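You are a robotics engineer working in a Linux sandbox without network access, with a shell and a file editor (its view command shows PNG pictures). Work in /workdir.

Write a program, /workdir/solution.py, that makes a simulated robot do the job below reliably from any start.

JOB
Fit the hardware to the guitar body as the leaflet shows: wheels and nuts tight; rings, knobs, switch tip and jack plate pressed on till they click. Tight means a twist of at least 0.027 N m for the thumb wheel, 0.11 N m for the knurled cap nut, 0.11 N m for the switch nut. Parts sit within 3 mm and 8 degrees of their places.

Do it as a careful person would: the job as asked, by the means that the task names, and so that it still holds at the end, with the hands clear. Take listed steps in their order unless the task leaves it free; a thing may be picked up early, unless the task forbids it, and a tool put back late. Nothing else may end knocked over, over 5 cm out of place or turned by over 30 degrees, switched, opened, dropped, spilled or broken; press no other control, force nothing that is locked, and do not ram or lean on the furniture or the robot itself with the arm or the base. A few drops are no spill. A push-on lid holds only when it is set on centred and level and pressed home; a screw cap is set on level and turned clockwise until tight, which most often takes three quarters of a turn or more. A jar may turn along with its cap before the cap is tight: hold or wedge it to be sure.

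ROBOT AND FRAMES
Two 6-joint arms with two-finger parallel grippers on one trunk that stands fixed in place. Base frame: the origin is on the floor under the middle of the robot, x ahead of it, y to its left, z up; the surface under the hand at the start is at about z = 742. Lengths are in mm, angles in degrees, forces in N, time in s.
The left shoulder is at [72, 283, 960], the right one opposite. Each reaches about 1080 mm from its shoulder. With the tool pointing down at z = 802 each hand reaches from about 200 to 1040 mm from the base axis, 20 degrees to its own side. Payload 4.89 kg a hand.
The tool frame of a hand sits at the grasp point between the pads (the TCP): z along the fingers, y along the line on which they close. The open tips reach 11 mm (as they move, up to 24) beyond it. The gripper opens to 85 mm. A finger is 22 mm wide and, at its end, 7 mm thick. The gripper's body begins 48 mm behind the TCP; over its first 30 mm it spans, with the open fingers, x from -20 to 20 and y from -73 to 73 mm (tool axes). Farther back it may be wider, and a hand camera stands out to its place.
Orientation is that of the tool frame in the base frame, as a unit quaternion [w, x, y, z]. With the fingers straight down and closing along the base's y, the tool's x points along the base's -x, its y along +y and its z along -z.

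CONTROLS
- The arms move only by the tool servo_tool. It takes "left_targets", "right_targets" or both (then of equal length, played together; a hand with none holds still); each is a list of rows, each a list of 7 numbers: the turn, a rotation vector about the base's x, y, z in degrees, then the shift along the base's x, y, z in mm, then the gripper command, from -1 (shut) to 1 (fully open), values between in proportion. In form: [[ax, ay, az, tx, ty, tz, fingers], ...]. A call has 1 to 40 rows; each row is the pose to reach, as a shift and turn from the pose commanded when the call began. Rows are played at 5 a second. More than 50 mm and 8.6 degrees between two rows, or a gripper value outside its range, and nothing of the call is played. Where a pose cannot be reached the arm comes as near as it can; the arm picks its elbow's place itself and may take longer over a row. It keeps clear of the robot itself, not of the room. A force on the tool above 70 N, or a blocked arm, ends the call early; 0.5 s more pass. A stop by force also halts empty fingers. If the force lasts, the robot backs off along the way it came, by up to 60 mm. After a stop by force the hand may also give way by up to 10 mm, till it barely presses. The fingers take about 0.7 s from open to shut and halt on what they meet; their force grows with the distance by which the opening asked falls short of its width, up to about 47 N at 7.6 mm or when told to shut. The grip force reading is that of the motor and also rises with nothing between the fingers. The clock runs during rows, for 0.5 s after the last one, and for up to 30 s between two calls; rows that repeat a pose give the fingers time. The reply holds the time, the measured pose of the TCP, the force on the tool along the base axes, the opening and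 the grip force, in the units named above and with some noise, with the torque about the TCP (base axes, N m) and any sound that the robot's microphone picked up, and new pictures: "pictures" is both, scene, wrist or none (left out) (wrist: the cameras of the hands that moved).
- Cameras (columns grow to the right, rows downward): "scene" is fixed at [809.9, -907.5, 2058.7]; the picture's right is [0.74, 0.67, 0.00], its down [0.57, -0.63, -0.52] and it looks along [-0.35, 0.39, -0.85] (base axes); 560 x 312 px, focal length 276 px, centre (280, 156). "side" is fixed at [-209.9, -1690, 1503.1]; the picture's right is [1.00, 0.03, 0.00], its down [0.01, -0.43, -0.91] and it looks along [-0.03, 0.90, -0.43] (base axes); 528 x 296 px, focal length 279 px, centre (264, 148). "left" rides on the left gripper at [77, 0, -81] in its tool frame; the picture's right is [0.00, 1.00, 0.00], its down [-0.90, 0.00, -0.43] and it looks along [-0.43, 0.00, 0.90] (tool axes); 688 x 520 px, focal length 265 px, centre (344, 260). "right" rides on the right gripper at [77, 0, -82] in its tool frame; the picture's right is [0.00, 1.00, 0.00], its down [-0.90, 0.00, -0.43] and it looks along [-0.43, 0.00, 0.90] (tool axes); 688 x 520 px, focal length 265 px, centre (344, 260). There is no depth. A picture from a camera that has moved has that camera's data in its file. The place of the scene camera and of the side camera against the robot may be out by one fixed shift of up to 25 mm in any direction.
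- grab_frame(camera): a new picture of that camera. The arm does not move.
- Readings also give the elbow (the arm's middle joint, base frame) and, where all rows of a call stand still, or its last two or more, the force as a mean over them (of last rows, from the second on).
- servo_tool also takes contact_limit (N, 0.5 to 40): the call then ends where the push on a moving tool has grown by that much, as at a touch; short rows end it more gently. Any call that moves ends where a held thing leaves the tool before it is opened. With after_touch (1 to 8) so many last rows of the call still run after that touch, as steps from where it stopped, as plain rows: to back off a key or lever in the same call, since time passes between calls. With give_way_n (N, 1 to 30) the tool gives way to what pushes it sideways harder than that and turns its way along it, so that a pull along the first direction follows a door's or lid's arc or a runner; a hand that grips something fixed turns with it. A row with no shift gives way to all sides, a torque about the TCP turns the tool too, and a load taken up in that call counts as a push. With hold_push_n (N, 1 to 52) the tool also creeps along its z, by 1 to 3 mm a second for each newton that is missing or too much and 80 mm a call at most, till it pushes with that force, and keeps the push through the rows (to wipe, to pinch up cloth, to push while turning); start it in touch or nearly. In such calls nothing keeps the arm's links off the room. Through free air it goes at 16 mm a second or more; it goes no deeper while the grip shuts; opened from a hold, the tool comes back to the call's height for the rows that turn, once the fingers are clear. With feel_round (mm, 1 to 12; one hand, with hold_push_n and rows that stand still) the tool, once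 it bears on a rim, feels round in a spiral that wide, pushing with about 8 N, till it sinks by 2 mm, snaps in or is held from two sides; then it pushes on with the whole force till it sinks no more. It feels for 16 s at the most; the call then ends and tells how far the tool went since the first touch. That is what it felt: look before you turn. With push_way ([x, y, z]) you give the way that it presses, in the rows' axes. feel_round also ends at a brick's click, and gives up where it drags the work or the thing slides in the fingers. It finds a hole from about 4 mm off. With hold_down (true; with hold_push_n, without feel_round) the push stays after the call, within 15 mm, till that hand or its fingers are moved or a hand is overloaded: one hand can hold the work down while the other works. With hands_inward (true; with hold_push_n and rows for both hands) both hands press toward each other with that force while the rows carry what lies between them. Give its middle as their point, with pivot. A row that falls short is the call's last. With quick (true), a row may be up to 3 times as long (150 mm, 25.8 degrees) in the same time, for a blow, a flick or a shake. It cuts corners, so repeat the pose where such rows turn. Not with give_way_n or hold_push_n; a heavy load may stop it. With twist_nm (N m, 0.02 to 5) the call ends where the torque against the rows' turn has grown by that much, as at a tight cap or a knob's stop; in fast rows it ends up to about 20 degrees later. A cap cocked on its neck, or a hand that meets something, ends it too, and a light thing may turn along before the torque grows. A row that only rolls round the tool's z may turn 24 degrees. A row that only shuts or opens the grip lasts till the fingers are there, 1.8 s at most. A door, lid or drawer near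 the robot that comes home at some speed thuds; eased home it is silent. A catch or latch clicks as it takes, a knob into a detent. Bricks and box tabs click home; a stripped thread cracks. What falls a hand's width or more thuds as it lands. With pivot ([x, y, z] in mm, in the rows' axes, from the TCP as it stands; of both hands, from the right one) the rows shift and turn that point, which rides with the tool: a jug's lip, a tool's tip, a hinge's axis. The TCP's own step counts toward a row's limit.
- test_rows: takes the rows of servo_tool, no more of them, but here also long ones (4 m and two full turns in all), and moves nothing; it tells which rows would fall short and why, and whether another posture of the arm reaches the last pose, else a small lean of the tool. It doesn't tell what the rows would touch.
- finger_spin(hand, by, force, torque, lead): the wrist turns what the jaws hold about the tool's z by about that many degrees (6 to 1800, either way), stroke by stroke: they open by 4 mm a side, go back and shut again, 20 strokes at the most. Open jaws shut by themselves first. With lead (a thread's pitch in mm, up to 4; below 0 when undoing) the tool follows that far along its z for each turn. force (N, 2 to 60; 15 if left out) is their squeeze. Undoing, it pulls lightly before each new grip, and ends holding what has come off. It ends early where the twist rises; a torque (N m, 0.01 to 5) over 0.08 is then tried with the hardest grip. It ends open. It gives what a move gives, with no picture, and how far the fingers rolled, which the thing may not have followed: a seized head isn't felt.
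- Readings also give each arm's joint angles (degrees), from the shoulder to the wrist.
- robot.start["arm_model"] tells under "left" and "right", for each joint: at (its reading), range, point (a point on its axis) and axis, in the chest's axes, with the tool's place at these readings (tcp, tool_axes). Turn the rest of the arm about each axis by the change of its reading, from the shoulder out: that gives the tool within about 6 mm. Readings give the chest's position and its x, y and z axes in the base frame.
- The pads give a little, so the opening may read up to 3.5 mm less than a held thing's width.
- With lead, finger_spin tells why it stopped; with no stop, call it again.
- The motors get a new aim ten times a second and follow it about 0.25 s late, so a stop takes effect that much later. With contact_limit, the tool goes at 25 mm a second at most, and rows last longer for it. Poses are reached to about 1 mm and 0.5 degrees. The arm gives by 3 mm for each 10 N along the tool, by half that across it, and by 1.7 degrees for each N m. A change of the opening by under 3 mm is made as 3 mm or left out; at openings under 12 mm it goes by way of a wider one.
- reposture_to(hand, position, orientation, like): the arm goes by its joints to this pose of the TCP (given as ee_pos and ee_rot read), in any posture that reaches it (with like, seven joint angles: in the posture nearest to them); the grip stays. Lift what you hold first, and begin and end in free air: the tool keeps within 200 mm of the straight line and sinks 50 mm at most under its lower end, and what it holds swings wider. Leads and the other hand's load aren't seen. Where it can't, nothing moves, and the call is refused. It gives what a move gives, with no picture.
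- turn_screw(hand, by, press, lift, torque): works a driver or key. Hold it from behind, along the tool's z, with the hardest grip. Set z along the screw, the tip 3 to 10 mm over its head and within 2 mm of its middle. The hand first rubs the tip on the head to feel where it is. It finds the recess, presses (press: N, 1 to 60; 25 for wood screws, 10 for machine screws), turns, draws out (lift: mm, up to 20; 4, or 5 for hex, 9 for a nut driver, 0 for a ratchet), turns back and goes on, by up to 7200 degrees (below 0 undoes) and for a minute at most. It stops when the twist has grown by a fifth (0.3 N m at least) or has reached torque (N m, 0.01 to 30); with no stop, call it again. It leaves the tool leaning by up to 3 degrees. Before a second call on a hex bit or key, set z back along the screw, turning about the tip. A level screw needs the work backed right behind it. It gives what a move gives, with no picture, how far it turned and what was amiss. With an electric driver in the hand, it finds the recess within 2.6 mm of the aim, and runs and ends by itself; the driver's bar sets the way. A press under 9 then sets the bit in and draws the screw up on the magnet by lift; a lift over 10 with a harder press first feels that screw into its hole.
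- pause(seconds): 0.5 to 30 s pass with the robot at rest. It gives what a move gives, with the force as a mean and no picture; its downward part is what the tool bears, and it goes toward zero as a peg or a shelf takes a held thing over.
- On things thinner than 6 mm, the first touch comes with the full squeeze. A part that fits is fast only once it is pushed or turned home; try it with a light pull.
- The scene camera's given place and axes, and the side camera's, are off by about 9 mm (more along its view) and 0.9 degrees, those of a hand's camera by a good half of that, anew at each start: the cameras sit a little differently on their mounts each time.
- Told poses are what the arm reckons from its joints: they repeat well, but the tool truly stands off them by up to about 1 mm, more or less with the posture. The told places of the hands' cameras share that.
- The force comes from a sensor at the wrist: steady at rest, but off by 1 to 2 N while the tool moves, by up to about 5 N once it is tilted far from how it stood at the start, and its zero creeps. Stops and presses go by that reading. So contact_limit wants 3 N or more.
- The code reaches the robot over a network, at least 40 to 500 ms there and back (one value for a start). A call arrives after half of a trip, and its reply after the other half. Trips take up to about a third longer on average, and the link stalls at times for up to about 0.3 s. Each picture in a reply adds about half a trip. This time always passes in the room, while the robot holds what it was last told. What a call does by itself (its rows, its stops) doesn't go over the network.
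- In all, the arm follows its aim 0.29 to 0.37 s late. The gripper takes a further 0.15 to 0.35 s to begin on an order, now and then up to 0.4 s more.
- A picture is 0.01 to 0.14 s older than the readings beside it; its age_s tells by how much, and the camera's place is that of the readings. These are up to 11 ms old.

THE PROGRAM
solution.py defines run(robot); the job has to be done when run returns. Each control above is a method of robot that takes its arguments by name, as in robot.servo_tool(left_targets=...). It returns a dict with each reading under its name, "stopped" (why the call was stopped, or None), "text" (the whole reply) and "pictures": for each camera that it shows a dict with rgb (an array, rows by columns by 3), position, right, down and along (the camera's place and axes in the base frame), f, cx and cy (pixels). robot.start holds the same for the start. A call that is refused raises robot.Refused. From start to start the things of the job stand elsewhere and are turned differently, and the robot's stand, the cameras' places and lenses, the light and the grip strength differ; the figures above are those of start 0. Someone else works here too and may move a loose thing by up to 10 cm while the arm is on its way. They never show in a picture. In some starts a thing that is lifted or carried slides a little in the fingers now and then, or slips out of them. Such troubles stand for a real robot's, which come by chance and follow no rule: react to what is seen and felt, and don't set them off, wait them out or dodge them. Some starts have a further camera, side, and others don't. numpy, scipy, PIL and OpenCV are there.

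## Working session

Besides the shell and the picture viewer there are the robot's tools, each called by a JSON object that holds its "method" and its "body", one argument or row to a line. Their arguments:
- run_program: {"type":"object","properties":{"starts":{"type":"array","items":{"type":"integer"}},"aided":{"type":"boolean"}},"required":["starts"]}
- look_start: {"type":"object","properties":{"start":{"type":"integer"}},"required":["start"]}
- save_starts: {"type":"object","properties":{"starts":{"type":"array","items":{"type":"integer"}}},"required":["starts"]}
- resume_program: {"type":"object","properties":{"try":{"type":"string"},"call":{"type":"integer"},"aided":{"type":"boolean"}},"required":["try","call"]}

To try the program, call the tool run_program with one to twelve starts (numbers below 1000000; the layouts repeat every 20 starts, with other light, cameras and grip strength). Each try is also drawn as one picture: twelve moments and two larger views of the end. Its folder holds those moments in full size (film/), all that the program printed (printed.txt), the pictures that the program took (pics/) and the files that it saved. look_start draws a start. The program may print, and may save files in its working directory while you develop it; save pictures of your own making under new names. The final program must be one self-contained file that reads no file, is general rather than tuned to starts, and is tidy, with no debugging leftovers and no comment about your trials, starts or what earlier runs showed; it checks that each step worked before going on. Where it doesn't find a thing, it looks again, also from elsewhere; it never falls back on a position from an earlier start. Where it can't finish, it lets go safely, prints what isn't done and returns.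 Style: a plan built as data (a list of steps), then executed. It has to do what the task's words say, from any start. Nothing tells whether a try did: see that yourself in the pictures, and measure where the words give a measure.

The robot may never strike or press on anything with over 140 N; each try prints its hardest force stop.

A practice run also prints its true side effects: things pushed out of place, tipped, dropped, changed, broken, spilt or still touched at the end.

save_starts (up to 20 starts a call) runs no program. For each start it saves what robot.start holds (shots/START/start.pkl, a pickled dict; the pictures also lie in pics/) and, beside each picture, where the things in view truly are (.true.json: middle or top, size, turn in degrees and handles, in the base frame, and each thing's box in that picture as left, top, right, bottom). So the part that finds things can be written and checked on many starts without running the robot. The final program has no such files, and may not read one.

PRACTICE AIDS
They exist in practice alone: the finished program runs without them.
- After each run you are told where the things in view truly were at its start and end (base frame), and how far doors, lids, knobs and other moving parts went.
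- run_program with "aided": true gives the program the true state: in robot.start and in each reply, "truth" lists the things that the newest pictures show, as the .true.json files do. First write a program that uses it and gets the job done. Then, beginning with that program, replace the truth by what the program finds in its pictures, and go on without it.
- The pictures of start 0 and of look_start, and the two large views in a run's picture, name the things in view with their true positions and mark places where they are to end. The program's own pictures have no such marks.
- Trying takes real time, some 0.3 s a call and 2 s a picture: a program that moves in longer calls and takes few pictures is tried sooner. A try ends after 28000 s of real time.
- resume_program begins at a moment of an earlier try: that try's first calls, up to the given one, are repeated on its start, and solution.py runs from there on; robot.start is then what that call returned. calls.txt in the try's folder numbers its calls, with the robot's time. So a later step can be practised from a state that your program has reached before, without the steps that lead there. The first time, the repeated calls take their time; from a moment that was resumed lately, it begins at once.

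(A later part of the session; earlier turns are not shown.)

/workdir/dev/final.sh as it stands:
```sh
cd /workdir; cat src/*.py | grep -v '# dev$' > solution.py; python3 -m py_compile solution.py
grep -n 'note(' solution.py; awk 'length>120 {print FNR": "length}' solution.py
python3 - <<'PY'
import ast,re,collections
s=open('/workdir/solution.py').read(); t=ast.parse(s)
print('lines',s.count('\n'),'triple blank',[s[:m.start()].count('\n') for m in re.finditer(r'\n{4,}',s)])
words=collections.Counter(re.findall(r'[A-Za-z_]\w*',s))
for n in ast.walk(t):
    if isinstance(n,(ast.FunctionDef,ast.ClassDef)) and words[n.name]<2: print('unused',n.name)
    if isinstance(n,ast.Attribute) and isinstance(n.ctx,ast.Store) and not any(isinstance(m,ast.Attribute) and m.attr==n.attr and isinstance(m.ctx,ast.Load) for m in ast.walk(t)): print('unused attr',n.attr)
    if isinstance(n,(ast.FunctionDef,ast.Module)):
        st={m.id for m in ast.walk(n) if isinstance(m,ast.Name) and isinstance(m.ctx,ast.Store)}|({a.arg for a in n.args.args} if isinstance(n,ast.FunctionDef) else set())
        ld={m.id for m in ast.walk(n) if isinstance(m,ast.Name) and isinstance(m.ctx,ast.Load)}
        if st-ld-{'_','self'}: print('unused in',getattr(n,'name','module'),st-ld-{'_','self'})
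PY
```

```bash
cd /workdir; sh dev/final.sh; sed -n 1,500p solution.py
```

```text
lines 1853 triple blank []
unused in module {'WRIST_JOINTS'}
unused in lay {'arm', 'bench', 'part'}
"""Fits the hardware to the guitar body in the order of the leaflet.

Things are found by laying the edges of simple solid models on the hand cameras' pictures.
Lengths are in mm and angles in degrees; a pose is a 4 x 4 matrix.
"""
import contextlib
import copy
import functools
import itertools
from collections import namedtuple

import cv2
import numpy as np
from scipy.interpolate import CubicSpline
from scipy.optimize import least_squares
from scipy.spatial.transform import Rotation

# ---------------------------------------------------------------- poses

X, Y, Z = np.eye(3)
FINGERS_DOWN = np.diag([-1.0, 1.0, -1.0, 1.0])


def pose(rotation=None, position=(0, 0, 0)):
    out = np.eye(4)
    if rotation is not None:
        out[:3, :3] = rotation
    out[:3, 3] = position
    return out


def shift(x=0.0, y=0.0, z=0.0):
    return pose(None, (x, y, z))


def scaling(scale):
    return pose(scale * np.eye(3))


def turn(vector):
    """The pose that turns about a rotation vector."""
    return pose(cv2.Rodrigues(np.radians(np.asarray(vector, float)))[0])


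def turn_between(start, end):
    return Rotation.from_matrix(end[:3, :3] @ start[:3, :3].T).as_rotvec(degrees=True)


def nudged(start, move=(0, 0, 0), spin=(0, 0, 0)):
    """The pose moved along, and turned in its place about, the outer frame's axes."""
    return pose(turn(spin)[:3, :3] @ start[:3, :3], start[:3, 3] + move)


def inverse(frame):
    return pose(frame[:3, :3].T, -frame[:3, :3].T @ frame[:3, 3])


def apply(frame, points):
    return np.asarray(points) @ frame[:3, :3].T + frame[:3, 3]


def length(vectors):
    return np.sqrt(np.sum(np.square(vectors), axis=-1))


def unit(vectors):
    return vectors / np.maximum(length(vectors), 1e-9)[..., None]


def angle(a, b):
    return np.degrees(np.arccos(np.clip(unit(a) @ unit(b), -1, 1)))


def heading(frame):
    return np.degrees(np.arctan2(frame[1, 0] - frame[0, 1], frame[0, 0] + frame[1, 1]))


def lean(frame):
    return angle(frame[:3, 2], Z)


# ---------------------------------------------------------------- solid models

class Prism(namedtuple('Prism', 'half_x half_y corner low high x y hollow')):
    """A rounded rectangle drawn out along z: a block, a cylinder, or a hole of that form."""

    @property
    def bounds(self):
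        return np.array([(self.x - self.half_x, self.y - self.half_y, self.low),
                         (self.x + self.half_x, self.y + self.half_y, self.high)])

    def distance(self, points):
        """About how far the points lie outside (below zero: inside)."""
        dx = np.abs(points[..., 0] - self.x) - (self.half_x - self.corner)
        dy = np.abs(points[..., 1] - self.y) - (self.half_y - self.corner)
        side = (np.sqrt(np.maximum(dx, 0) ** 2 + np.maximum(dy, 0) ** 2)
                + np.minimum(np.maximum(dx, dy), 0) - self.corner)
        return np.maximum(side, np.maximum(self.low - points[..., 2], points[..., 2] - self.high))

    def rim(self, spacing):
        """Points round the cross-section, and the outward normals there."""
        core = np.array([self.half_x, self.half_y]) - self.corner
        points, normals = [], []
        signs = np.array([(1, 1), (-1, 1), (-1, -1), (1, -1), (1, 1)])
        for k in range(4):
            count = max(int(round(self.corner * np.pi / 2 / spacing)), 1 if core.max() > 0 else 3)
            around = (k + (np.arange(count) + 0.5) / count) * np.pi / 2
            out = np.c_[np.cos(around), np.sin(around)]
            points.append(core * signs[k] + self.corner * out)
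            normals.append(out)
            side = core * (signs[k + 1] - signs[k])
            count = int(round(length(side) / spacing))
            out = (signs[k] + signs[k + 1]) / 2
            points.append(core * signs[k] + self.corner * out + np.outer(np.arange(count) + 0.5, side) / max(count, 1))
            normals.append(np.tile(out, (count, 1)))
        return np.vstack(points) + (self.x, self.y), np.vstack(normals)

    @functools.lru_cache(None)
    def corners(self):
        """A few points whose hull is about the prism."""
        around = np.radians([90 * quarter + step for quarter in range(4) for step in (0.01, 22.5, 45, 67.5, 89.99)])
        out = np.c_[np.cos(around), np.sin(around)]
        ring = np.sign(out) * (self.half_x - self.corner, self.half_y - self.corner) + self.corner * out
        return np.array([(x + self.x, y + self.y, z) for x, y in ring for z in (self.low, self.high)])

    def flanks(self, eye, spacing):
        """Points on the two upright lines along which the prism is seen edge-on."""
        core = np.array([self.half_x, self.half_y]) - self.corner
        eye = eye[:2] - (self.x, self.y)
        count = int((self.high - self.low) / spacing)
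        heights = self.low + (np.arange(count) + 0.5) / max(count, 1) * (self.high - self.low)
        lines = [np.empty((0, 3))]
        for sx, sy in itertools.product((1, -1), repeat=2):
            towards = eye - core * (sx, sy)
            reach = np.hypot(*towards)
            if count and reach > self.corner + 1:
                for way in (1, -1):
                    around = np.arctan2(towards[1], towards[0]) + way * np.arccos(self.corner / reach)
                    out = np.array([np.cos(around), np.sin(around)])
                    if out[0] * sx >= 0 and out[1] * sy >= 0:
                        foot = core * (sx, sy) + self.corner * out + (self.x, self.y)
                        lines.append(np.c_[np.tile(foot, (count, 1)), heights])
        return np.vstack(lines)


def block(size_x, size_y, corner, low, high, x=0.0, y=0.0, hollow=False):
    return Prism(size_x / 2, size_y / 2, min(corner, size_x / 2, size_y / 2), low, high, x, y, hollow)


def disc(diameter, low, high, x=0.0, y=0.0, hollow=False):
    return block(diameter, diameter, diameter, low, high, x, y, hollow)


class Solid:
    """Prisms less the hollow ones, with the edges that a camera sees of them."""

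    def __init__(self, prisms, scale=1.0, spacing=1.5):
        self.prisms = [Prism(*(scale * v for v in p[:7]), p.hollow) for p in prisms]
        self.filled = [p for p in self.prisms if not p.hollow]
        self.spacing = spacing
        points, tangents, normals, facing = [], [], [], []
        for prism in self.prisms:
            rim, out = prism.rim(spacing)
            flat = np.zeros(len(rim))
            for height, way in ((prism.low, -1), (prism.high, 1)):
                points.append(np.c_[rim, flat + height])
                tangents.append(np.c_[-out[:, 1], out[:, 0], flat])
                normals.append(np.c_[out, flat] * (-1 if prism.hollow else 1))
                facing.append(flat + way)
        self.points, self.tangents, self.normals, self.facing = map(
            np.concatenate, (points, tangents, normals, facing))
        self.middle = (self.points.min(0) + self.points.max(0)) / 2
        self.radius = length(self.points - self.middle).max()

    def distance(self, points):
        out = np.min([p.distance(points) for p in self.filled], axis=0)
        for prism in self.prisms:
            if prism.hollow:
                out = np.maximum(out, -prism.distance(points))
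        return out

    def hides(self, points, eye):
        """Which of the points the solid hides from the eye, all in its own frame."""
        rays = eye - points + 1e-6
        hidden = np.zeros(len(points), bool)
        for prism in self.filled:
            crossings = (prism.bounds[:, None] - points) / rays
            enter, leave = np.maximum(crossings.min(0).max(1), 0), crossings.max(0).min(1)
            near = (leave > enter + 1e-3) & ~hidden
            if near.any():
                steps = enter[near, None] + (leave - enter)[near, None] * (0.1, 0.3, 0.5, 0.7, 0.9)
                hidden[near] = (self.distance(points[near, None] + steps[..., None] * rays[near, None]) < -0.12).any(1)
        return hidden

    def edges(self, eye):
        """Points on the edges in sight, their tangents, and which of them lie on the outline."""
        towards = eye - self.points
        wall = np.sum(towards * self.normals, axis=1) > 0
        face = towards[:, 2] * self.facing > 0
        keep = wall | face
        flanks = np.vstack([p.flanks(eye, self.spacing) for p in self.filled])
        points = np.vstack([self.points[keep], flanks])
        tangents = np.vstack([self.tangents[keep], np.tile(Z, (len(flanks), 1))])
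        outline = np.r_[(wall ^ face)[keep], np.ones(len(flanks), bool)]
        keep = ~self.hides(points, eye)
        return points[keep], tangents[keep], outline[keep]


# ---------------------------------------------------------------- the things, at scale 1

USUAL_SCALE = 0.96
BODY_OUTLINE = [
    (28.6, -163.2), (39.0, -172.2), (50.1, -184.0), (62.1, -193.7), (80.7, -198.7), (101.7, -194.3),
    (118.9, -180.2), (130.8, -158.6), (133.9, -134.7), (130.3, -109.8), (121.4, -85.8), (110.7, -60.1),
    (104.8, -38.3), (103.4, -20.7), (106.3, 0.1), (115.1, 25.3), (128.9, 52.0), (142.8, 80.8), (149.4, 105.8),
    (151.4, 129.5), (148.7, 158.7), (138.6, 180.1), (122.3, 191.1), (101.4, 195.2), (80.4, 191.3), (58.5, 182.5),
    (37.0, 176.0), (12.3, 173.3), (-12.5, 176.2), (-36.3, 183.0), (-60.0, 191.4), (-87.2, 196.3), (-111.8, 191.1),
    (-130.7, 178.2), (-144.3, 155.5), (-151.5, 126.4), (-152.5, 98.4), (-146.6, 70.4), (-133.6, 43.0),
    (-118.0, 21.3), (-106.5, 1.8), (-102.0, -18.7), (-104.0, -39.3), (-111.8, -61.9), (-116.9, -86.0),
    (-111.8, -108.7), (-99.2, -122.6), (-80.9, -129.2), (-62.3, -132.6), (-48.0, -139.1), (-37.2, -149.1),
    (-28.6, -154.2)]
NECK_POCKET = [(-28.5, -91.5), (28.5, -91.5)]
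BODY_THICKNESS = 42
CAVITIES = [block(71.6, 39.6, 3.3, -16, 0, 0, 48), block(71.6, 19.6, 10, -16, 0, 0, -12),
            block(71.6, 19.6, 10, -16, 0, 0, -66), disc(17.8, -16, 0, -86, 157)]


@functools.lru_cache(None)
def body_loops():
    """The edges of the body's top as closed chains of points: the outline, then the cavities."""
    knots = np.r_[0, np.cumsum(length(np.diff(BODY_OUTLINE, axis=0)))]
    curve = CubicSpline(knots, BODY_OUTLINE)(np.arange(0, knots[-1], 3))
    corners = np.array([BODY_OUTLINE[-1], *NECK_POCKET, BODY_OUTLINE[0]])
    pocket = [np.linspace(a, b, 20, endpoint=False) for a, b in zip(corners, corners[1:])]
    loops = [np.vstack([curve, *pocket])] + [cavity.rim(1.5)[0] for cavity in CAVITIES]
    return [np.c_[loop, np.zeros(len(loop))] for loop in loops]


def pins(places, *steps):
    """Stepped pins, each step a (diameter, top), standing at the places."""
    lows = [0] + [top for _, top in steps]
    return [[disc(diameter, low, top, x, y) for (diameter, top), low in zip(steps, lows)] for x, y in places]


STUDS, POSTS, SWITCH = [(-41, 137), (41, 137)], [(-37, 95), (37, 95)], (-79, -78)
INNER_POTS, OUTER_POTS = [(-88, 98), (-88, 50)], [(-122, 122), (-124, 74)]
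BODY_PINS = (pins(STUDS, (13.5, 3.5), (7.4, 18)) + pins(POSTS, (7.3, 2), (3.3, 16.6))
             + pins(INNER_POTS + OUTER_POTS, (11, 2), (5.7, 14.1))
             + pins([SWITCH], (10.1, 7.9), (5.5, 14), (3.2, 22.2)))


class BodyModel:
    """The edges of the guitar body's top and of the pins that stand on it."""

    def __init__(self, scale=1.0):
        self.points = scale * np.vstack(body_loops())
        self.tangents = unit(np.vstack([np.roll(loop, -1, 0) - np.roll(loop, 1, 0) for loop in body_loops()]))
        self.pins = [Solid(pin, scale, 2) for pin in BODY_PINS]

    def edges(self, eye):
        own = self.points, self.tangents, np.ones(len(self.points), bool)
        return [np.concatenate(column) for column in zip(own, *(pin.edges(eye) for pin in self.pins))]


BOARD = block(340, 850, 8, -14, 0)
RAIL_HEIGHT = 7

# Corners of the board and of the body, over which a flat part juts out on both sides.
BOARD_CORNERS, BODY_CORNER = [(-163.7, -418.7, 0), (163.7, -418.7, 0), (-163.7, 418.7, 0)], (-35, -143, 0)

# The furniture keeps its size. It is given from the board's middle, with heights above the table.
TABLE = block(555, 940, 1, -1, 0, 62)
EASEL = [block(10, 110, 1, 0, 67 + 17 * k, 175 + 10 * k, y) for k in range(18) for y in (-165, -55, 55, 165)]
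NEIGHBOURS = [block(450, 300, 1, 0, 45, -160, 635), block(240, 320, 1, 0, 90, 200, 637)]

# across:  the width between the pads, which close along the part's x
# tips:    how high above the part's foot the fingertips are to be
# turns:   in how many turns about its z the part looks the same (0: in all)
# rests:   the turns about its y in which it can lie
# shade:   1 for a light part, -1 for a dark one, 0 for one that mirrors
# rack:    what it is kept on, from the part's foot
# marks:   what tells its top from its foot where the form doesn't
# walls:   by what a ring can be taken with one finger inside it
Kind = namedtuple('Kind', 'name prisms across tips turns rests shade rack marks walls', defaults=[(), (), ()])


def poles(*rows):
    return [disc(4, 26, 26.1, x, y) for x in rows for y in STRINGS]


def bore(diameter):
    return [disc(diameter, -0.1, 0)]


def long_walls(outer, inner):
    return [block((outer - inner) / 2, 90, 0.5, 0, 5, side * (outer + inner) / 4) for side in (1, -1)]


def rails(width, apart):
    return [block(width, 6, 1, -RAIL_HEIGHT, 0, 0, y) for y in (-apart / 2, apart / 2)]


def peg(foot, pin, height):
    return [disc(foot, -7, 0), disc(pin, 0, height)]


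STRINGS = 10.4 * (np.arange(6) - 2.5)
NARROW_PICKUP = [block(18, 70, 9, 0, 6), block(18, 70, 9, 6, 26)]

TAILPIECE = Kind('tailpiece', [block(18, 99, 9, 0, 6.6), block(14, 60, 3, 6.6, 12.3),
                               disc(8.7, 0, 6.6, 0, -41, True), disc(8.7, 0, 6.6, 0, 41, True)],
                 18, 1, 2, (0, 90, 109, 180), 0, rails(26, 44), [block(14, 60, 3, 12.2, 12.3)])
WHEEL = Kind('thumb wheel', [disc(16.1, 0, 5), disc(4.3, 0, 5, hollow=True)], 16.6, 0.3, 0, (0,), 0, peg(10, 3.3, 4))
BRIDGE = Kind('bridge', [block(12, 85, 4, 0, 8), block(3.3, 61, 0.5, 8, 11.5),
                         disc(4.8, 0, 8, 0, -37, True), disc(4.8, 0, 8, 0, 37, True)],
              12, 1, 2, (0, 90, 140), 0, rails(20, 44), [block(3.3, 8.4, 0.5, 11.4, 11.5, 0, y) for y in STRINGS])
CAP_NUT = Kind('cap nut', [disc(14.7, 0, 13.7), disc(8.4, 0, 10, hollow=True)],
               15.2, 7.5, 0, (0, 90, 180), 0, peg(12, 7, 8), bore(7.8))
SILVER_PICKUP = Kind('silver pickup', [block(38, 70, 2.5, 0, 6), block(37.6, 69.6, 2.5, 6, 26)],
                     38, 18.5, 2, (0, 90, 180), 0, marks=poles(-9.5, 9.5))
BLACK_PICKUP = Kind('black pickup', NARROW_PICKUP, 18, 18.5, 2, (0, 90, 180), -1, marks=poles(0))
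WHITE_PICKUP = BLACK_PICKUP._replace(name='white pickup', shade=1)
WIDE_RING = Kind('wide ring', [block(50, 90, 5, 0, 5), block(39.7, 71.6, 3.3, 0, 5, hollow=True)],
                 50, 1.3, 2, (0,), 1, rails(58, 80), walls=long_walls(50, 39.7))
NARROW_RING = Kind('narrow ring', [block(30, 90, 5, 0, 5), block(19.6, 71.6, 10, 0, 5, hollow=True)],
                   30, 1.3, 2, (0,), 1, rails(38, 80), walls=long_walls(30, 19.6))
JACK_PLATE = Kind('jack plate', [block(34, 34, 4, 14.5, 16.2), disc(16, 0, 14.5), disc(11, 16.2, 18.6),
                                 disc(6.4, 12, 18.6, hollow=True)],
                  34, 10.5, 4, (0, 58, 168), 0, [disc(25.6, -1.5, 14.5)])
WASHER = Kind('switch washer', [disc(33.6, 0, 1.6), disc(12.4, 0, 1.6, hollow=True)],
              34, -3, 0, (0,), 1, peg(24, 11, 5))
SWITCH_NUT = Kind('switch nut', [disc(18.2, 0, 5.8), disc(12.3, 0, 5.8, hollow=True)],
                  18.7, 1.8, 0, (0,), 0, peg(15, 11, 5))
SWITCH_TIP = Kind('switch tip', [disc(9.3, 0, 12.6), disc(7.6, 12.6, 15), disc(4, 0, 8, hollow=True)],
                  9.8, 3, 0, (0, 90), 0, peg(8, 3, 6))
CREAM_KNOB = Kind('cream knob', [disc(21.2, 0, 14.4), disc(6, 0, 11, hollow=True)],
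                  21.4, 3, 0, (0, 90, 180), 1, peg(14, 5.7, 8), bore(6))
BLACK_KNOB = CREAM_KNOB._replace(name='black knob', shade=-1)
TWINS = BLACK_PICKUP, WHITE_PICKUP, BLACK_KNOB, CREAM_KNOB


# ---------------------------------------------------------------- the arms

OPEN, SHUT = 85.0, 0.0


class Trouble(Exception):
    """Something did not go as it should."""


def tip_depth(width):
    """How far the fingertips reach beyond the TCP at this opening."""
    return np.sqrt(57.15 ** 2 - (width / 2 - 5.3) ** 2) - 33.05


def hand_pieces(width):
    """The corners of the convex pieces that make up the gripper, in the tool's frame."""
    gap, tip = width / 2, tip_depth(width)
    finger = [(11, [(gap, tip), (gap + 7, tip), (gap + 7, tip - 38), (gap, tip - 38)]),
              (7.5, [(gap + 7, tip - 3), (gap + 14, tip - 11), (gap + 18, tip - 42), (gap + 7, tip - 42)]),
              (18, [(gap + 1, tip - 45), (gap + 7, tip - 42), (gap + 15, tip - 46), (24, -78), (4, -78)]),
              (14, [(gap + 7, tip - 43), (gap + 30, tip - 45), (73, -88 - gap / 3), (30, -95)])]
    palm = [(20, 20, -52), (32, 22, -70), (38, 36, -88)]
    pieces = [[(x, side * y, z) for x in (-half, half) for y, z in shape] for half, shape in finger for side in (1, -1)]
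    pieces.append([(sx * x, sy * y, z) for sx in (1, -1) for sy in (1, -1) for x, y, z in palm])
    return [np.array(piece, float) for piece in pieces]


@functools.lru_cache(None)
def hand_points(width):
    """Points all over the gripper and its camera, in the tool's frame."""
    camera = np.array(list(itertools.product((50, 102), (-23, 23), (-118, -68))), float)
    flange = np.array(list(itertools.product((-38, 38), (-38, 38), (-200, -95))), float)
    points = [np.linspace(a, b, 7) for piece in hand_pieces(width) + [camera, flange]
              for a, b in itertools.combinations(piece, 2)]
    return np.unique(np.vstack(points).round(1), axis=0)


class Arm:
    """One arm: what it last read, what it can reach, its moves, and the part it holds with its pose in the hand."""

    BALL = unit(np.array([p for p in itertools.product((-1, 0, 1), repeat=3) if any(p)], float))
    WRIST_JOINTS = np.multiply.outer((90, 62, 58), BALL)

    def __init__(self, robot, side):
        self.robot, self.side = robot, side
        model = robot.start['arm_model'][side]
        joints, across = np.array(model['point']), np.array(model['axis'][1])
        self.base = joints[0] + robot.start['chest position']
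        self.offset = (joints[6] - joints[0]) @ across
        self.span = length(np.cross(joints[[3, 4]] - joints[[1, 3]], across)).sum()
        self.wrist, self.hand = np.abs(model['axis'][5:] @ (model['tcp'] - joints[5]))
        self.mount = np.eye(4)
        self.part, self.hold, self.held_width, self.heard = None, None, 0, ''
        self.read(robot.start)
        self.aim, self.readings = self.tool, 1
        self.fingers = min(self.width, OPEN)

    def read(self, reply):
        w, x, y, z = reply[self.side + '_ee_rot']
        self.tool = pose(Rotation.from_quat([x, y, z, w]).as_matrix(), reply[self.side + '_ee_pos'])
        self.force = np.array(reply[self.side + '_force'])
        self.width = reply[self.side + '_gripper_width']
        self.stopped = reply['stopped'] or ('it fell short' if 'out of reach' in reply['text'] else None)
        self.heard += str(reply.get('heard') or '')

    def posture(self, tool):
        """For a pose of the tool: the wrist's three joints, and the angle of the last."""
        last = tool[:3, 3] - self.hand * tool[:3, 2]
        x, y, _ = last - self.base
        bearing = np.arctan2(y, x) - np.arcsin(self.offset / max(np.hypot(x, y), 200))
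        across = np.array([-np.sin(bearing), np.cos(bearing), 0])
        link = unit(np.cross(tool[:3, 2], across))
        middle = last - self.wrist * link
        roll = np.degrees(np.arctan2(link @ tool[:3, 1], -link @ tool[:3, 0]))
        return np.array([middle - self.offset * across, middle, last]), roll

    def slack(self, tool):
        """About how many mm the pose lies inside the arm's reach."""
        joints, roll = self.posture(tool)
        first = joints[0] - self.base
        inner = length(first[:2]) + 0.55 * min(first[2], 160) - 177
        return min(self.span - 6 - length(first), inner, 10 * (168 - abs(roll)))

    def body_points(self, tool, width):
        wrist = self.posture(tool)[0][:, None] + self.WRIST_JOINTS
        return np.vstack([apply(tool, hand_points(round(width))), *wrist])

    def turning(self, start, end, count):
        """Orientations from start to end, the way round that the last joint allows."""
        axis = np.cross(start[:3, 2], end[:3, 2])
        swing = unit(axis) * angle(start[:3, 2], end[:3, 2])
        twist = heading(inverse(turn(swing) @ start) @ end)
        twist += 360 * round((self.posture(end)[1] - self.posture(start)[1] - twist) / 360)
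        count = max(count, int((abs(twist) + length(swing)) / 8) + 1)
        return [turn(swing * t) @ start @ turn(Z * twist * t) for t in np.linspace(0, 1, count + 1)]

    def follow(self, path, stride=40.0, rest=0, **options):
        """Moves through the poses and rests some rows at the last; tells why it stopped early, if it did."""
        poses = []
        for start, end in zip([self.aim, *path], path):
            move, spin = end[:3, 3] - start[:3, 3], turn_between(start, end)
            count = int(max(length(move) / stride, length(spin) / 8.3)) + 1
            poses += [nudged(start, move * k / count, spin * k / count) for k in range(1, count + 1)]
        poses += poses[-1:] * rest
        while poses:
            rows = []
            for target in poses[:40]:
                spin = turn_between(self.aim, target)
                if length(spin) > 160 or rows and length(spin - rows[-1][:3]) > 8.5:
                    break
                rows.append([*spin, *(target - self.aim)[:3, 3], 2 * self.fingers / OPEN - 1])
            self.read(self.robot.servo_tool(**{self.side + '_targets': np.round(rows, 4).tolist()}, **options))
            self.track(poses[len(rows) - 1], options)
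            self.check_grip()
            poses = [] if self.stopped else poses[len(rows):]
        return self.stopped

    def track(self, target, options):
        """Keeps up with the commanded pose, which the rows count from and the readings scatter around."""
        if 'hold_push_n' in options:
            target = nudged(target, Z * (self.tool[2, 3] - 0.3 * self.force[2] - target[2, 3]))
            self.aim = nudged(target, (self.tool - target)[:3, 3] * (1, 1, 0)) if 'feel_round' in options else target
            self.readings = 1
            return
        move, spin = (self.tool - target)[:3, 3], turn_between(target, self.tool)
        self.readings = 1 if self.stopped or length(move) > 2 or length(spin) > 1.5 else min(self.readings + 1, 8)
        self.aim = nudged(target, move / self.readings, spin / self.readings)

    def check_grip(self):
        if self.part and ('left the tool' in (self.stopped or '') or self.width < min(5, self.held_width / 2)):
            part, self.part = self.part, None
            part.last_seen = apply(self.tool @ self.hold, part.shape.middle)
            raise Trouble(f'the {part.name} slipped out of the hand')

    def move_by(self, move, **options):
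        return self.follow([nudged(self.aim, move)], **options)

    def set_fingers(self, width):
        self.fingers = float(np.clip(width, SHUT, OPEN))
        self.follow([self.aim], rest=2)

    def push_down(self, force, **options):
        self.follow([self.aim], rest=7, hold_push_n=force, push_way=[0, 0, -1], **options)

    def spin(self, by, torque):
        """Turns what is between the jaws clockwise; tells how far, and whether the twist rose to the torque."""
        reply = self.robot.finger_spin(hand=self.side, by=by, force=18, torque=torque, lead=0.3)
        self.read(reply)
        self.aim, self.readings, self.fingers = self.tool, 1, self.width
        return reply.get('fingers rolled', 0), 'twist' in (self.stopped or '')

    def look(self):
        return View(self.robot.grab_frame(camera=self.side)['pictures'][self.side], self)


# ---------------------------------------------------------------- pictures

EDGE_CONTRAST, FAINT_CONTRAST = 12, 5
```

```bash
cd /workdir; cat src/80_fit.py src/90_plan.py
```

```text
# ---------------------------------------------------------------- handling the parts

SCREWING_ROLL = -75
COARSEST_PITCH = 2
ATTEMPTS = 14


def take(bench, part, grasp):
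    """Closes the hand on the part."""
    arm = grasp.arm
    part.tried.append(grasp.tool)
    arm.fingers = grasp.opening
    bench.travel(arm, grasp.tool @ shift(z=-30), 8)
    arm.follow([grasp.tool], 2.5, rest=2, contact_limit=5)
    if length((arm.tool - grasp.tool)[:3, 3]) > 3:
        raise Trouble(f'the hand met something on its way down to the {part.name}')
    short = (inverse(arm.tool) @ grasp.tool)[:3, 3]
    arm.set_fingers(SHUT)
    note('took', part.name, arm.width, grasp.width, grasp.cost, grasp.direct, short, 'bite', grasp.bite, 'lean', round(angle(grasp.tool[:3, 2], -Z)), 'off', round(overhang(part.shape, grasp.hold)))  # dev
    part.pose = None
    if not -2.5 < arm.width - grasp.width < (2.5 if grasp.direct else 5):
        part.lose()
        raise Trouble(f'the hand did not get hold of the {part.name}')
    arm.part, arm.hold, arm.held_width = part, nudged(grasp.hold, short * (1, 0, 1)), arm.width
    ease(arm)


def lift(arm):
    """Lifts the held part clear, unless something hangs on it."""
    part, start = arm.part, arm.aim
    if arm.move_by(15 * Z, stride=3, rest=2, contact_limit=9) or arm.force[2] < -5:
        arm.follow([start], 2)
        let_go(arm)
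        raise Trouble(f'the {part.name} did not come up by itself')


def ease(arm):
    """Takes the push off the hand."""
    for _ in range(3):
        if arm.force[2] > 4:
            arm.move_by(0.33 * arm.force[2] * Z, stride=8, rest=1)


def let_go(arm, is_sure=True):
    """Opens the fingers a little, notes where their part then is, if that is sure, and draws the hand back."""
    ease(arm)
    if arm.part:
        arm.part.put(arm.tool @ arm.hold, is_sure)
    arm.part = None
    if arm.fingers == SHUT:
        arm.set_fingers(arm.width + 7)
    arm.follow([arm.aim @ shift(z=-25)], 8)


def set_down(bench, arm):
    """Sets the held part down on a free spot, more upright than it lay."""
    tool = best_spot(bench, arm)
    lift(arm)
    unturned = pose(arm.aim[:3, :3], tool[:3, 3] + 25 * Z)
    if arm.slack(unturned) > 25 and hand_room(bench.relief(), arm, unturned, (arm.width,), 8) > -20:
        bench.travel(arm, unturned, 8)
    bench.travel(arm, nudged(tool, 15 * Z), 8)
    arm.follow([nudged(tool, -Z)], 1.5, contact_limit=3)
    arm.move_by(1.5 * Z)
    let_go(arm, lean(arm.tool @ arm.hold) < 3)


def slide(bench, part):
    """Slides the part, with the fingertips on its top, to where it can be taken."""
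    arm, tool, track = choose_slide(bench, part)
    bench.travel(arm, nudged(tool, 25 * Z), 8)
    arm.set_fingers(SHUT)
    arm.follow([nudged(tool, -5 * Z)], 1.5, contact_limit=4)
    arm.push_down(5)
    start, bend, goal = arm.tool, track[len(track) // 2], track[-1]
    arm.follow([nudged(arm.aim, bend), nudged(arm.aim, goal)], 5, rest=2, hold_push_n=5, push_way=[0, 0, -1])
    note('slid', part.name, (arm.tool - start)[:3, 3], track[-1], arm.force, arm.stopped)  # dev
    part.put(nudged(part.pose, (arm.tool - start)[:3, 3] * (1, 1, 0)))
    arm.move_by(25 * Z, stride=4)


def size_up(bench, part):
    """Looks closely at the part with the hand that suits it best, and chooses the grasp."""
    grasp = choose_grasp(bench, part, bench.workers)
    arm = grasp.arm if grasp else bench.nearest_worker(part.last_seen)
    views = close_views(bench, arm, part.last_seen, arm.posture(grasp.tool)[1] if grasp else 45)
    follow_board(bench, views)
    if not confirm(bench, part, views):
        part.lose()
        raise Trouble(f'the {part.name} is not where it was')
    grasp = choose_grasp(bench, part, [arm])
    return grasp if grasp and grasp.bite > 4 else choose_grasp(bench, part, [arm], MANY_LEANINGS)


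def check_hold(arm, view):
    """Corrects the part's pose in the hand if it has slid between the pads."""
    shape = arm.part.shape

    def slid(values):
        return shape.moved(arm.hold, (values[0], 0, values[1]), values[2] * Y)

    values, _ = align(shape, [view], lambda values, _: arm.tool @ slid(values), (1.5, 1.5, 4),
                      (4, 3, 3, 2, 2, 1.5, 1, 1))
    before, after = (view.project(apply(arm.tool @ hold, shape.hull)) for hold in (arm.hold, slid(values)))
    note('hold', arm.part, _[0].mean(), arm.tool @ arm.hold, arm.tool @ slid(values), [view], values, length(after - before).mean().round(1))  # dev
    if length(after - before).mean() > 2:
        arm.hold = slid(values)


def foot_height(bench, frame):
    """How high a part's foot is above the body's top, at scale 1."""
    return (inverse(bench.body) @ frame)[2, 3] / bench.scale


def insert(bench, arm):
    """Brings the held part over its place, lets it down onto it, and lets go."""
    part, step = arm.part, arm.part.step
    turned = placing(bench, bench.relief(), arm, part, arm.hold)

    def tool(height):
        return bench.place(step, height) @ turned @ inverse(arm.hold)

    def foot():
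        return foot_height(bench, arm.tool @ arm.hold)

    if turned is None:
        raise Trouble(f'the {part.name} sits badly in the hand')
    lift(arm)
    bench.listen_anew()
    bench.travel(arm, tool(step.meets + 9), 8)
    view = arm.look()
    follow_body(bench, [view])
    check_hold(arm, view)
    room = hand_room(bench.relief(), arm, tool(step.seat), (arm.width, arm.width + 7), 0)
    lowest = step.seat + max(0.8 - room, -1)
    arm.follow([tool(step.meets + 3)], 3, rest=2, contact_limit=5)
    note('over', (inverse(tool(step.meets + 3)) @ arm.tool)[:3, 3])  # dev
    arm.follow([tool(lowest)], 1.5, contact_limit=4)
    note('down', foot(), step.meets, step.rests, lowest)  # dev
    for force in (7, 9):
        if foot() > max(step.rests, lowest) + 2:
            arm.push_down(force)
            note('pushed', foot())  # dev
    if foot() > step.meets - 1.5 > step.rests:
        arm.push_down(8, feel_round=3)
        note('felt', foot(), (inverse(tool(0)) @ arm.tool)[:2, 3], arm.stopped)  # dev
    if foot() > max(step.rests, lowest) + 5 and (step.finish != 'press' or foot() > step.meets - 1.5):
        raise Trouble(f'the {part.name} did not go onto its place')
    for force in (12, 18, 24):
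        if step.finish == 'press' and room > 0.5 and overhang(part.shape, arm.hold) < 4 and not bench.has_clicked():
            arm.push_down(force)
            note('press', force, foot(), arm.heard)  # dev
    let_go(arm)


def square_hold(part):
    """The part's pose in a hand that has it upright and by its middle."""
    return shift(z=tip_depth(part.shape.across)) @ inverse(pose(np.c_[Y, X, -Z], part.shape.tips * Z))


def reach_over(bench, arm, part, opening):
    """Brings the empty hand over the part on its place; gives the hand's pose with the TCP on the body's top there."""
    step, hold = part.step, square_hold(part)
    turned = placing(bench, bench.relief(part), arm, part, hold)
    if turned is None:
        raise Trouble(f'the {arm.side} hand does not reach the place of the {part.name}')
    bench.travel(arm, bench.place(step, foot_height(bench, part.pose) + 25) @ turned @ inverse(hold), 4)
    follow_body(bench, [arm.look()])
    arm.set_fingers(opening)
    return bench.place(step, 0) @ turned @ pose(hold[:3, :3].T)


def lay(bench, arm, part):
    """A part that only lies on its place needs nothing more."""


def press(bench, arm, part):
    """Presses on the part's top with the fingertips, ever harder, until it has clicked."""
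    if bench.has_clicked():
        return
    opening = part.shape.across - 8
    top = part.shape.hull[:, 2].max() + tip_depth(opening)
    tool = nudged(reach_over(bench, arm, part, opening), Z * (part.step.seat * bench.scale + top))
    arm.follow([nudged(tool, -5 * Z)], 1.5, contact_limit=4)
    for force in (12, 22, 32, 42, 52):
        if not bench.has_clicked():
            arm.push_down(force)
            note('press top', force, (inverse(tool) @ arm.tool)[:3, 3], arm.heard)  # dev
    ease(arm)
    arm.set_fingers(arm.width + 5)
    arm.move_by(25 * Z, stride=8)
    if not bench.has_clicked():
        raise Trouble(f'the {part.name} did not click')


def screw(bench, arm, part):
    """Runs the part down its thread until the twist shows, twice over, that it is tight.

    The fingers stay as low as they will be at the end, so that they have the most of the part between them.
    """
    step, shape, was_tight = part.step, part.shape, False
    opening, height = shape.across + 8, step.seat * bench.scale + shape.tips + tip_depth(shape.across)
    tool = nudged(reach_over(bench, arm, part, opening), height * Z)
    for _ in range(10):
        arm.follow([pose(frame[:3, :3], tool[:3, 3]) for frame in arm.turning(arm.aim, tool, 1)], 2.5, contact_limit=6)
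        rolled, tight = arm.spin(150 if was_tight else 600, 1.6 * step.twist)
        note('spin', rolled, tight, arm.width - shape.across, (inverse(tool) @ arm.tool)[:3, 3], arm.stopped, arm.heard)  # dev
        part.rolled += rolled
        if arm.width < shape.across + 3:
            arm.set_fingers(opening)
            break
        if tight and part.rolled < 360 * (step.rests - step.seat) / COARSEST_PITCH:
            raise Trouble(f'the {part.name} went stiff before it could be down')
        if tight and was_tight and rolled < 40:
            return let_go(arm)
        was_tight = tight
    part.lose()
    raise Trouble(f'the {part.name} did not come tight')


FINISHES = {'lay': lay, 'press': press, 'screw': screw}


def is_on_place(bench, part):
    """Whether the part is so far on its place that it only needs finishing."""
    step = part.step
    beside, above, askew = bench.misfit(part)
    highest = {'lay': 3, 'press': step.meets - step.seat - 1.5, 'screw': step.meets - step.seat + 5}[step.finish]
    return beside < 3 and above < highest and askew < (6 if step.finish == 'lay' else 15)


def check_seat(bench, arm, part):
    """Looks whether the part sits on its place, and whether those that lie loose next to it still do."""
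    views = close_views(bench, arm, part.last_seen, arm.posture(arm.aim)[1])
    follow_body(bench, views)
    loose = [other for other in bench.parts if other.fitted and other.step.finish == 'lay'
             and part.step.finish == 'press' and length(np.subtract(other.step.place, part.step.place)) < 62]
    for each in [part] + loose:
        step = each.step
        seated, *proud = (bench.place(step, foot) for foot in np.arange(step.seat + 1, step.rests + 3, 4))
        each.put(seated)
        each.fitted = confirm(bench, each, views, rivals=proud) and np.all(np.less(bench.misfit(each), (3, 3, 7)))
        note('misfit', each.name, each.fitted, *(bench.misfit(each) if each.pose is not None else []))  # dev
    for each in [part] + loose:
        if not each.fitted:
            raise Trouble(f'the {each.name} does not sit on its place')


def attempt(bench, part):
    """One go at a step: it ends with the part fitted, or set down where it is easier to take."""
    if part.pose is None:
        hunt(bench, part)
    grasp = None if is_on_place(bench, part) else size_up(bench, part)
    arm = grasp.arm if grasp else bench.nearest_worker(part.last_seen)
    if not is_on_place(bench, part):
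        if not grasp:
            return slide(bench, part)
        take(bench, part, grasp)
        if not grasp.direct:
            return set_down(bench, arm)
        insert(bench, arm)
    FINISHES[part.step.finish](bench, arm, part)
    check_seat(bench, arm, part)


def unload(bench, arm):
    """Sets down what the hand holds: on a free spot or, failing that, on whatever is under it."""
    with contextlib.suppress(Trouble, bench.robot.Refused):
        set_down(bench, arm)
    if arm.part:
        arm.move_by((bench.board[2, 3] - arm.aim[2, 3]) * Z, stride=1.5, contact_limit=4)
        let_go(arm, is_sure=False)


def recover(bench):
    """Frees the hands after a trouble, and sets down what they still hold."""
    for arm in bench.workers:
        ease(arm)
        if arm.part:
            unload(bench, arm)
        elif arm.fingers == SHUT or hand_room(bench.relief(), arm, arm.aim, (arm.width, OPEN), 8) < 20:
            let_go(arm)


def fit(bench, part):
    """Has one more go at a step, unless it has had enough."""
    part.attempts += 1
    if part.attempts > ATTEMPTS:
        raise Trouble(f'the {part.name} could not be fitted')
    try:
        recover(bench)
        note('STEP', part.name)  # dev
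        attempt(bench, part)
    except (Trouble, bench.robot.Refused) as trouble:
        print(f'Trying again: {trouble}.')
        note('TROUBLE', trouble)  # dev


def withdraw(bench, arm):
    """Takes the hand out of the way."""
    try:
        bench.park(arm)
    except (Trouble, bench.robot.Refused):
        arm.move_by(80 * Z)


# ---------------------------------------------------------------- the plan

# home:  where on the board the part is kept; place: where on the body it goes
# meets, rests, seat: the height of its foot as it meets its place, as far as it sinks by itself, and at home
# twist: how many N m make it tight
Step = namedtuple('Step', 'kind home place meets rests seat finish twist', defaults=[0])

PLAN = [
    Step(TAILPIECE, (-117.4, 310), (0, 137), 18, 3.5, 3.5, 'lay'),
    Step(WHEEL, (-125, -250), POSTS[1], 16.6, 5, 2.2, 'screw', 0.027),
    Step(WHEEL, (-125, -315), POSTS[0], 16.6, 5, 2.2, 'screw', 0.027),
    Step(BRIDGE, (-65.4, 310), (0, 95), 16.6, 7.2, 7.2, 'lay'),
    Step(CAP_NUT, (-60, -250), STUDS[1], 18, 17.5, 10.1, 'screw', 0.11),
    Step(CAP_NUT, (-60, -315), STUDS[0], 18, 17.5, 10.1, 'screw', 0.11),
    Step(SILVER_PICKUP, (6, 250), (0, 48), 0, -16, -16, 'lay'),
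    Step(BLACK_PICKUP, (75, 250), (0, -12), 0, -16, -16, 'lay'),
    Step(WHITE_PICKUP, (135, 250), (0, -66), 0, -16, -16, 'lay'),
    Step(WIDE_RING, (6.5, 372.6), (0, 48), 10, 2, 0, 'press'),
    Step(NARROW_RING, (75.3, 372.6), (0, -12), 10, 2, 0, 'press'),
    Step(NARROW_RING, (135.3, 372.6), (0, -66), 10, 2, 0, 'press'),
    Step(JACK_PLATE, (70, -380), (-86, 157), 0, -9, -14.5, 'press'),
    Step(WASHER, (-125, -380), SWITCH, 22.2, 0, 0, 'lay'),
    Step(SWITCH_NUT, (-60, -380), SWITCH, 22.2, 8.2, 1.6, 'screw', 0.11),
    Step(SWITCH_TIP, (5, -380), SWITCH, 22.2, 20, 14.5, 'press'),
    Step(CREAM_KNOB, (70, -250), OUTER_POTS[0], 14.1, 5, 3, 'press'),
    Step(CREAM_KNOB, (70, -315), OUTER_POTS[1], 14.1, 5, 3, 'press'),
    Step(BLACK_KNOB, (5, -250), INNER_POTS[0], 14.1, 5, 3, 'press'),
    Step(BLACK_KNOB, (5, -315), INNER_POTS[1], 14.1, 5, 3, 'press'),
]


def take_stock(bench):
    """Lists the parts, and looks for those that tend to lie about."""
    shapes = {kind.name: Shape(kind, bench.scale) for kind, *_ in PLAN}
    bench.parts = [Part(step, shapes[step.kind.name], bench.home(step)) for step in PLAN]
    for part in bench.parts:
        if part.step.kind is JACK_PLATE:
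            confirm(bench, part, close_views(bench, bench.nearest_worker(part.last_seen), part.last_seen, 45))
        if part.pose is None:
            hunt(bench, part, nearby=False)


def run(robot):
    bench = Bench(robot)
    try:
        find_body(bench)
        take_stock(bench)
        while waiting := [part for part in bench.parts if not part.fitted]:
            fit(bench, waiting[0])
    except (Trouble, robot.Refused) as trouble:
        print(f'Stopped: {trouble}.')
        with contextlib.suppress(Trouble, robot.Refused):
            recover(bench)
    for arm in bench.arms:
        withdraw(bench, arm)
    undone = [step.kind.name for step, part in itertools.zip_longest(PLAN, bench.parts) if not (part and part.fitted)]
    print('Not fitted: ' + ', '.join(undone) if undone else 'All parts are fitted.')
```

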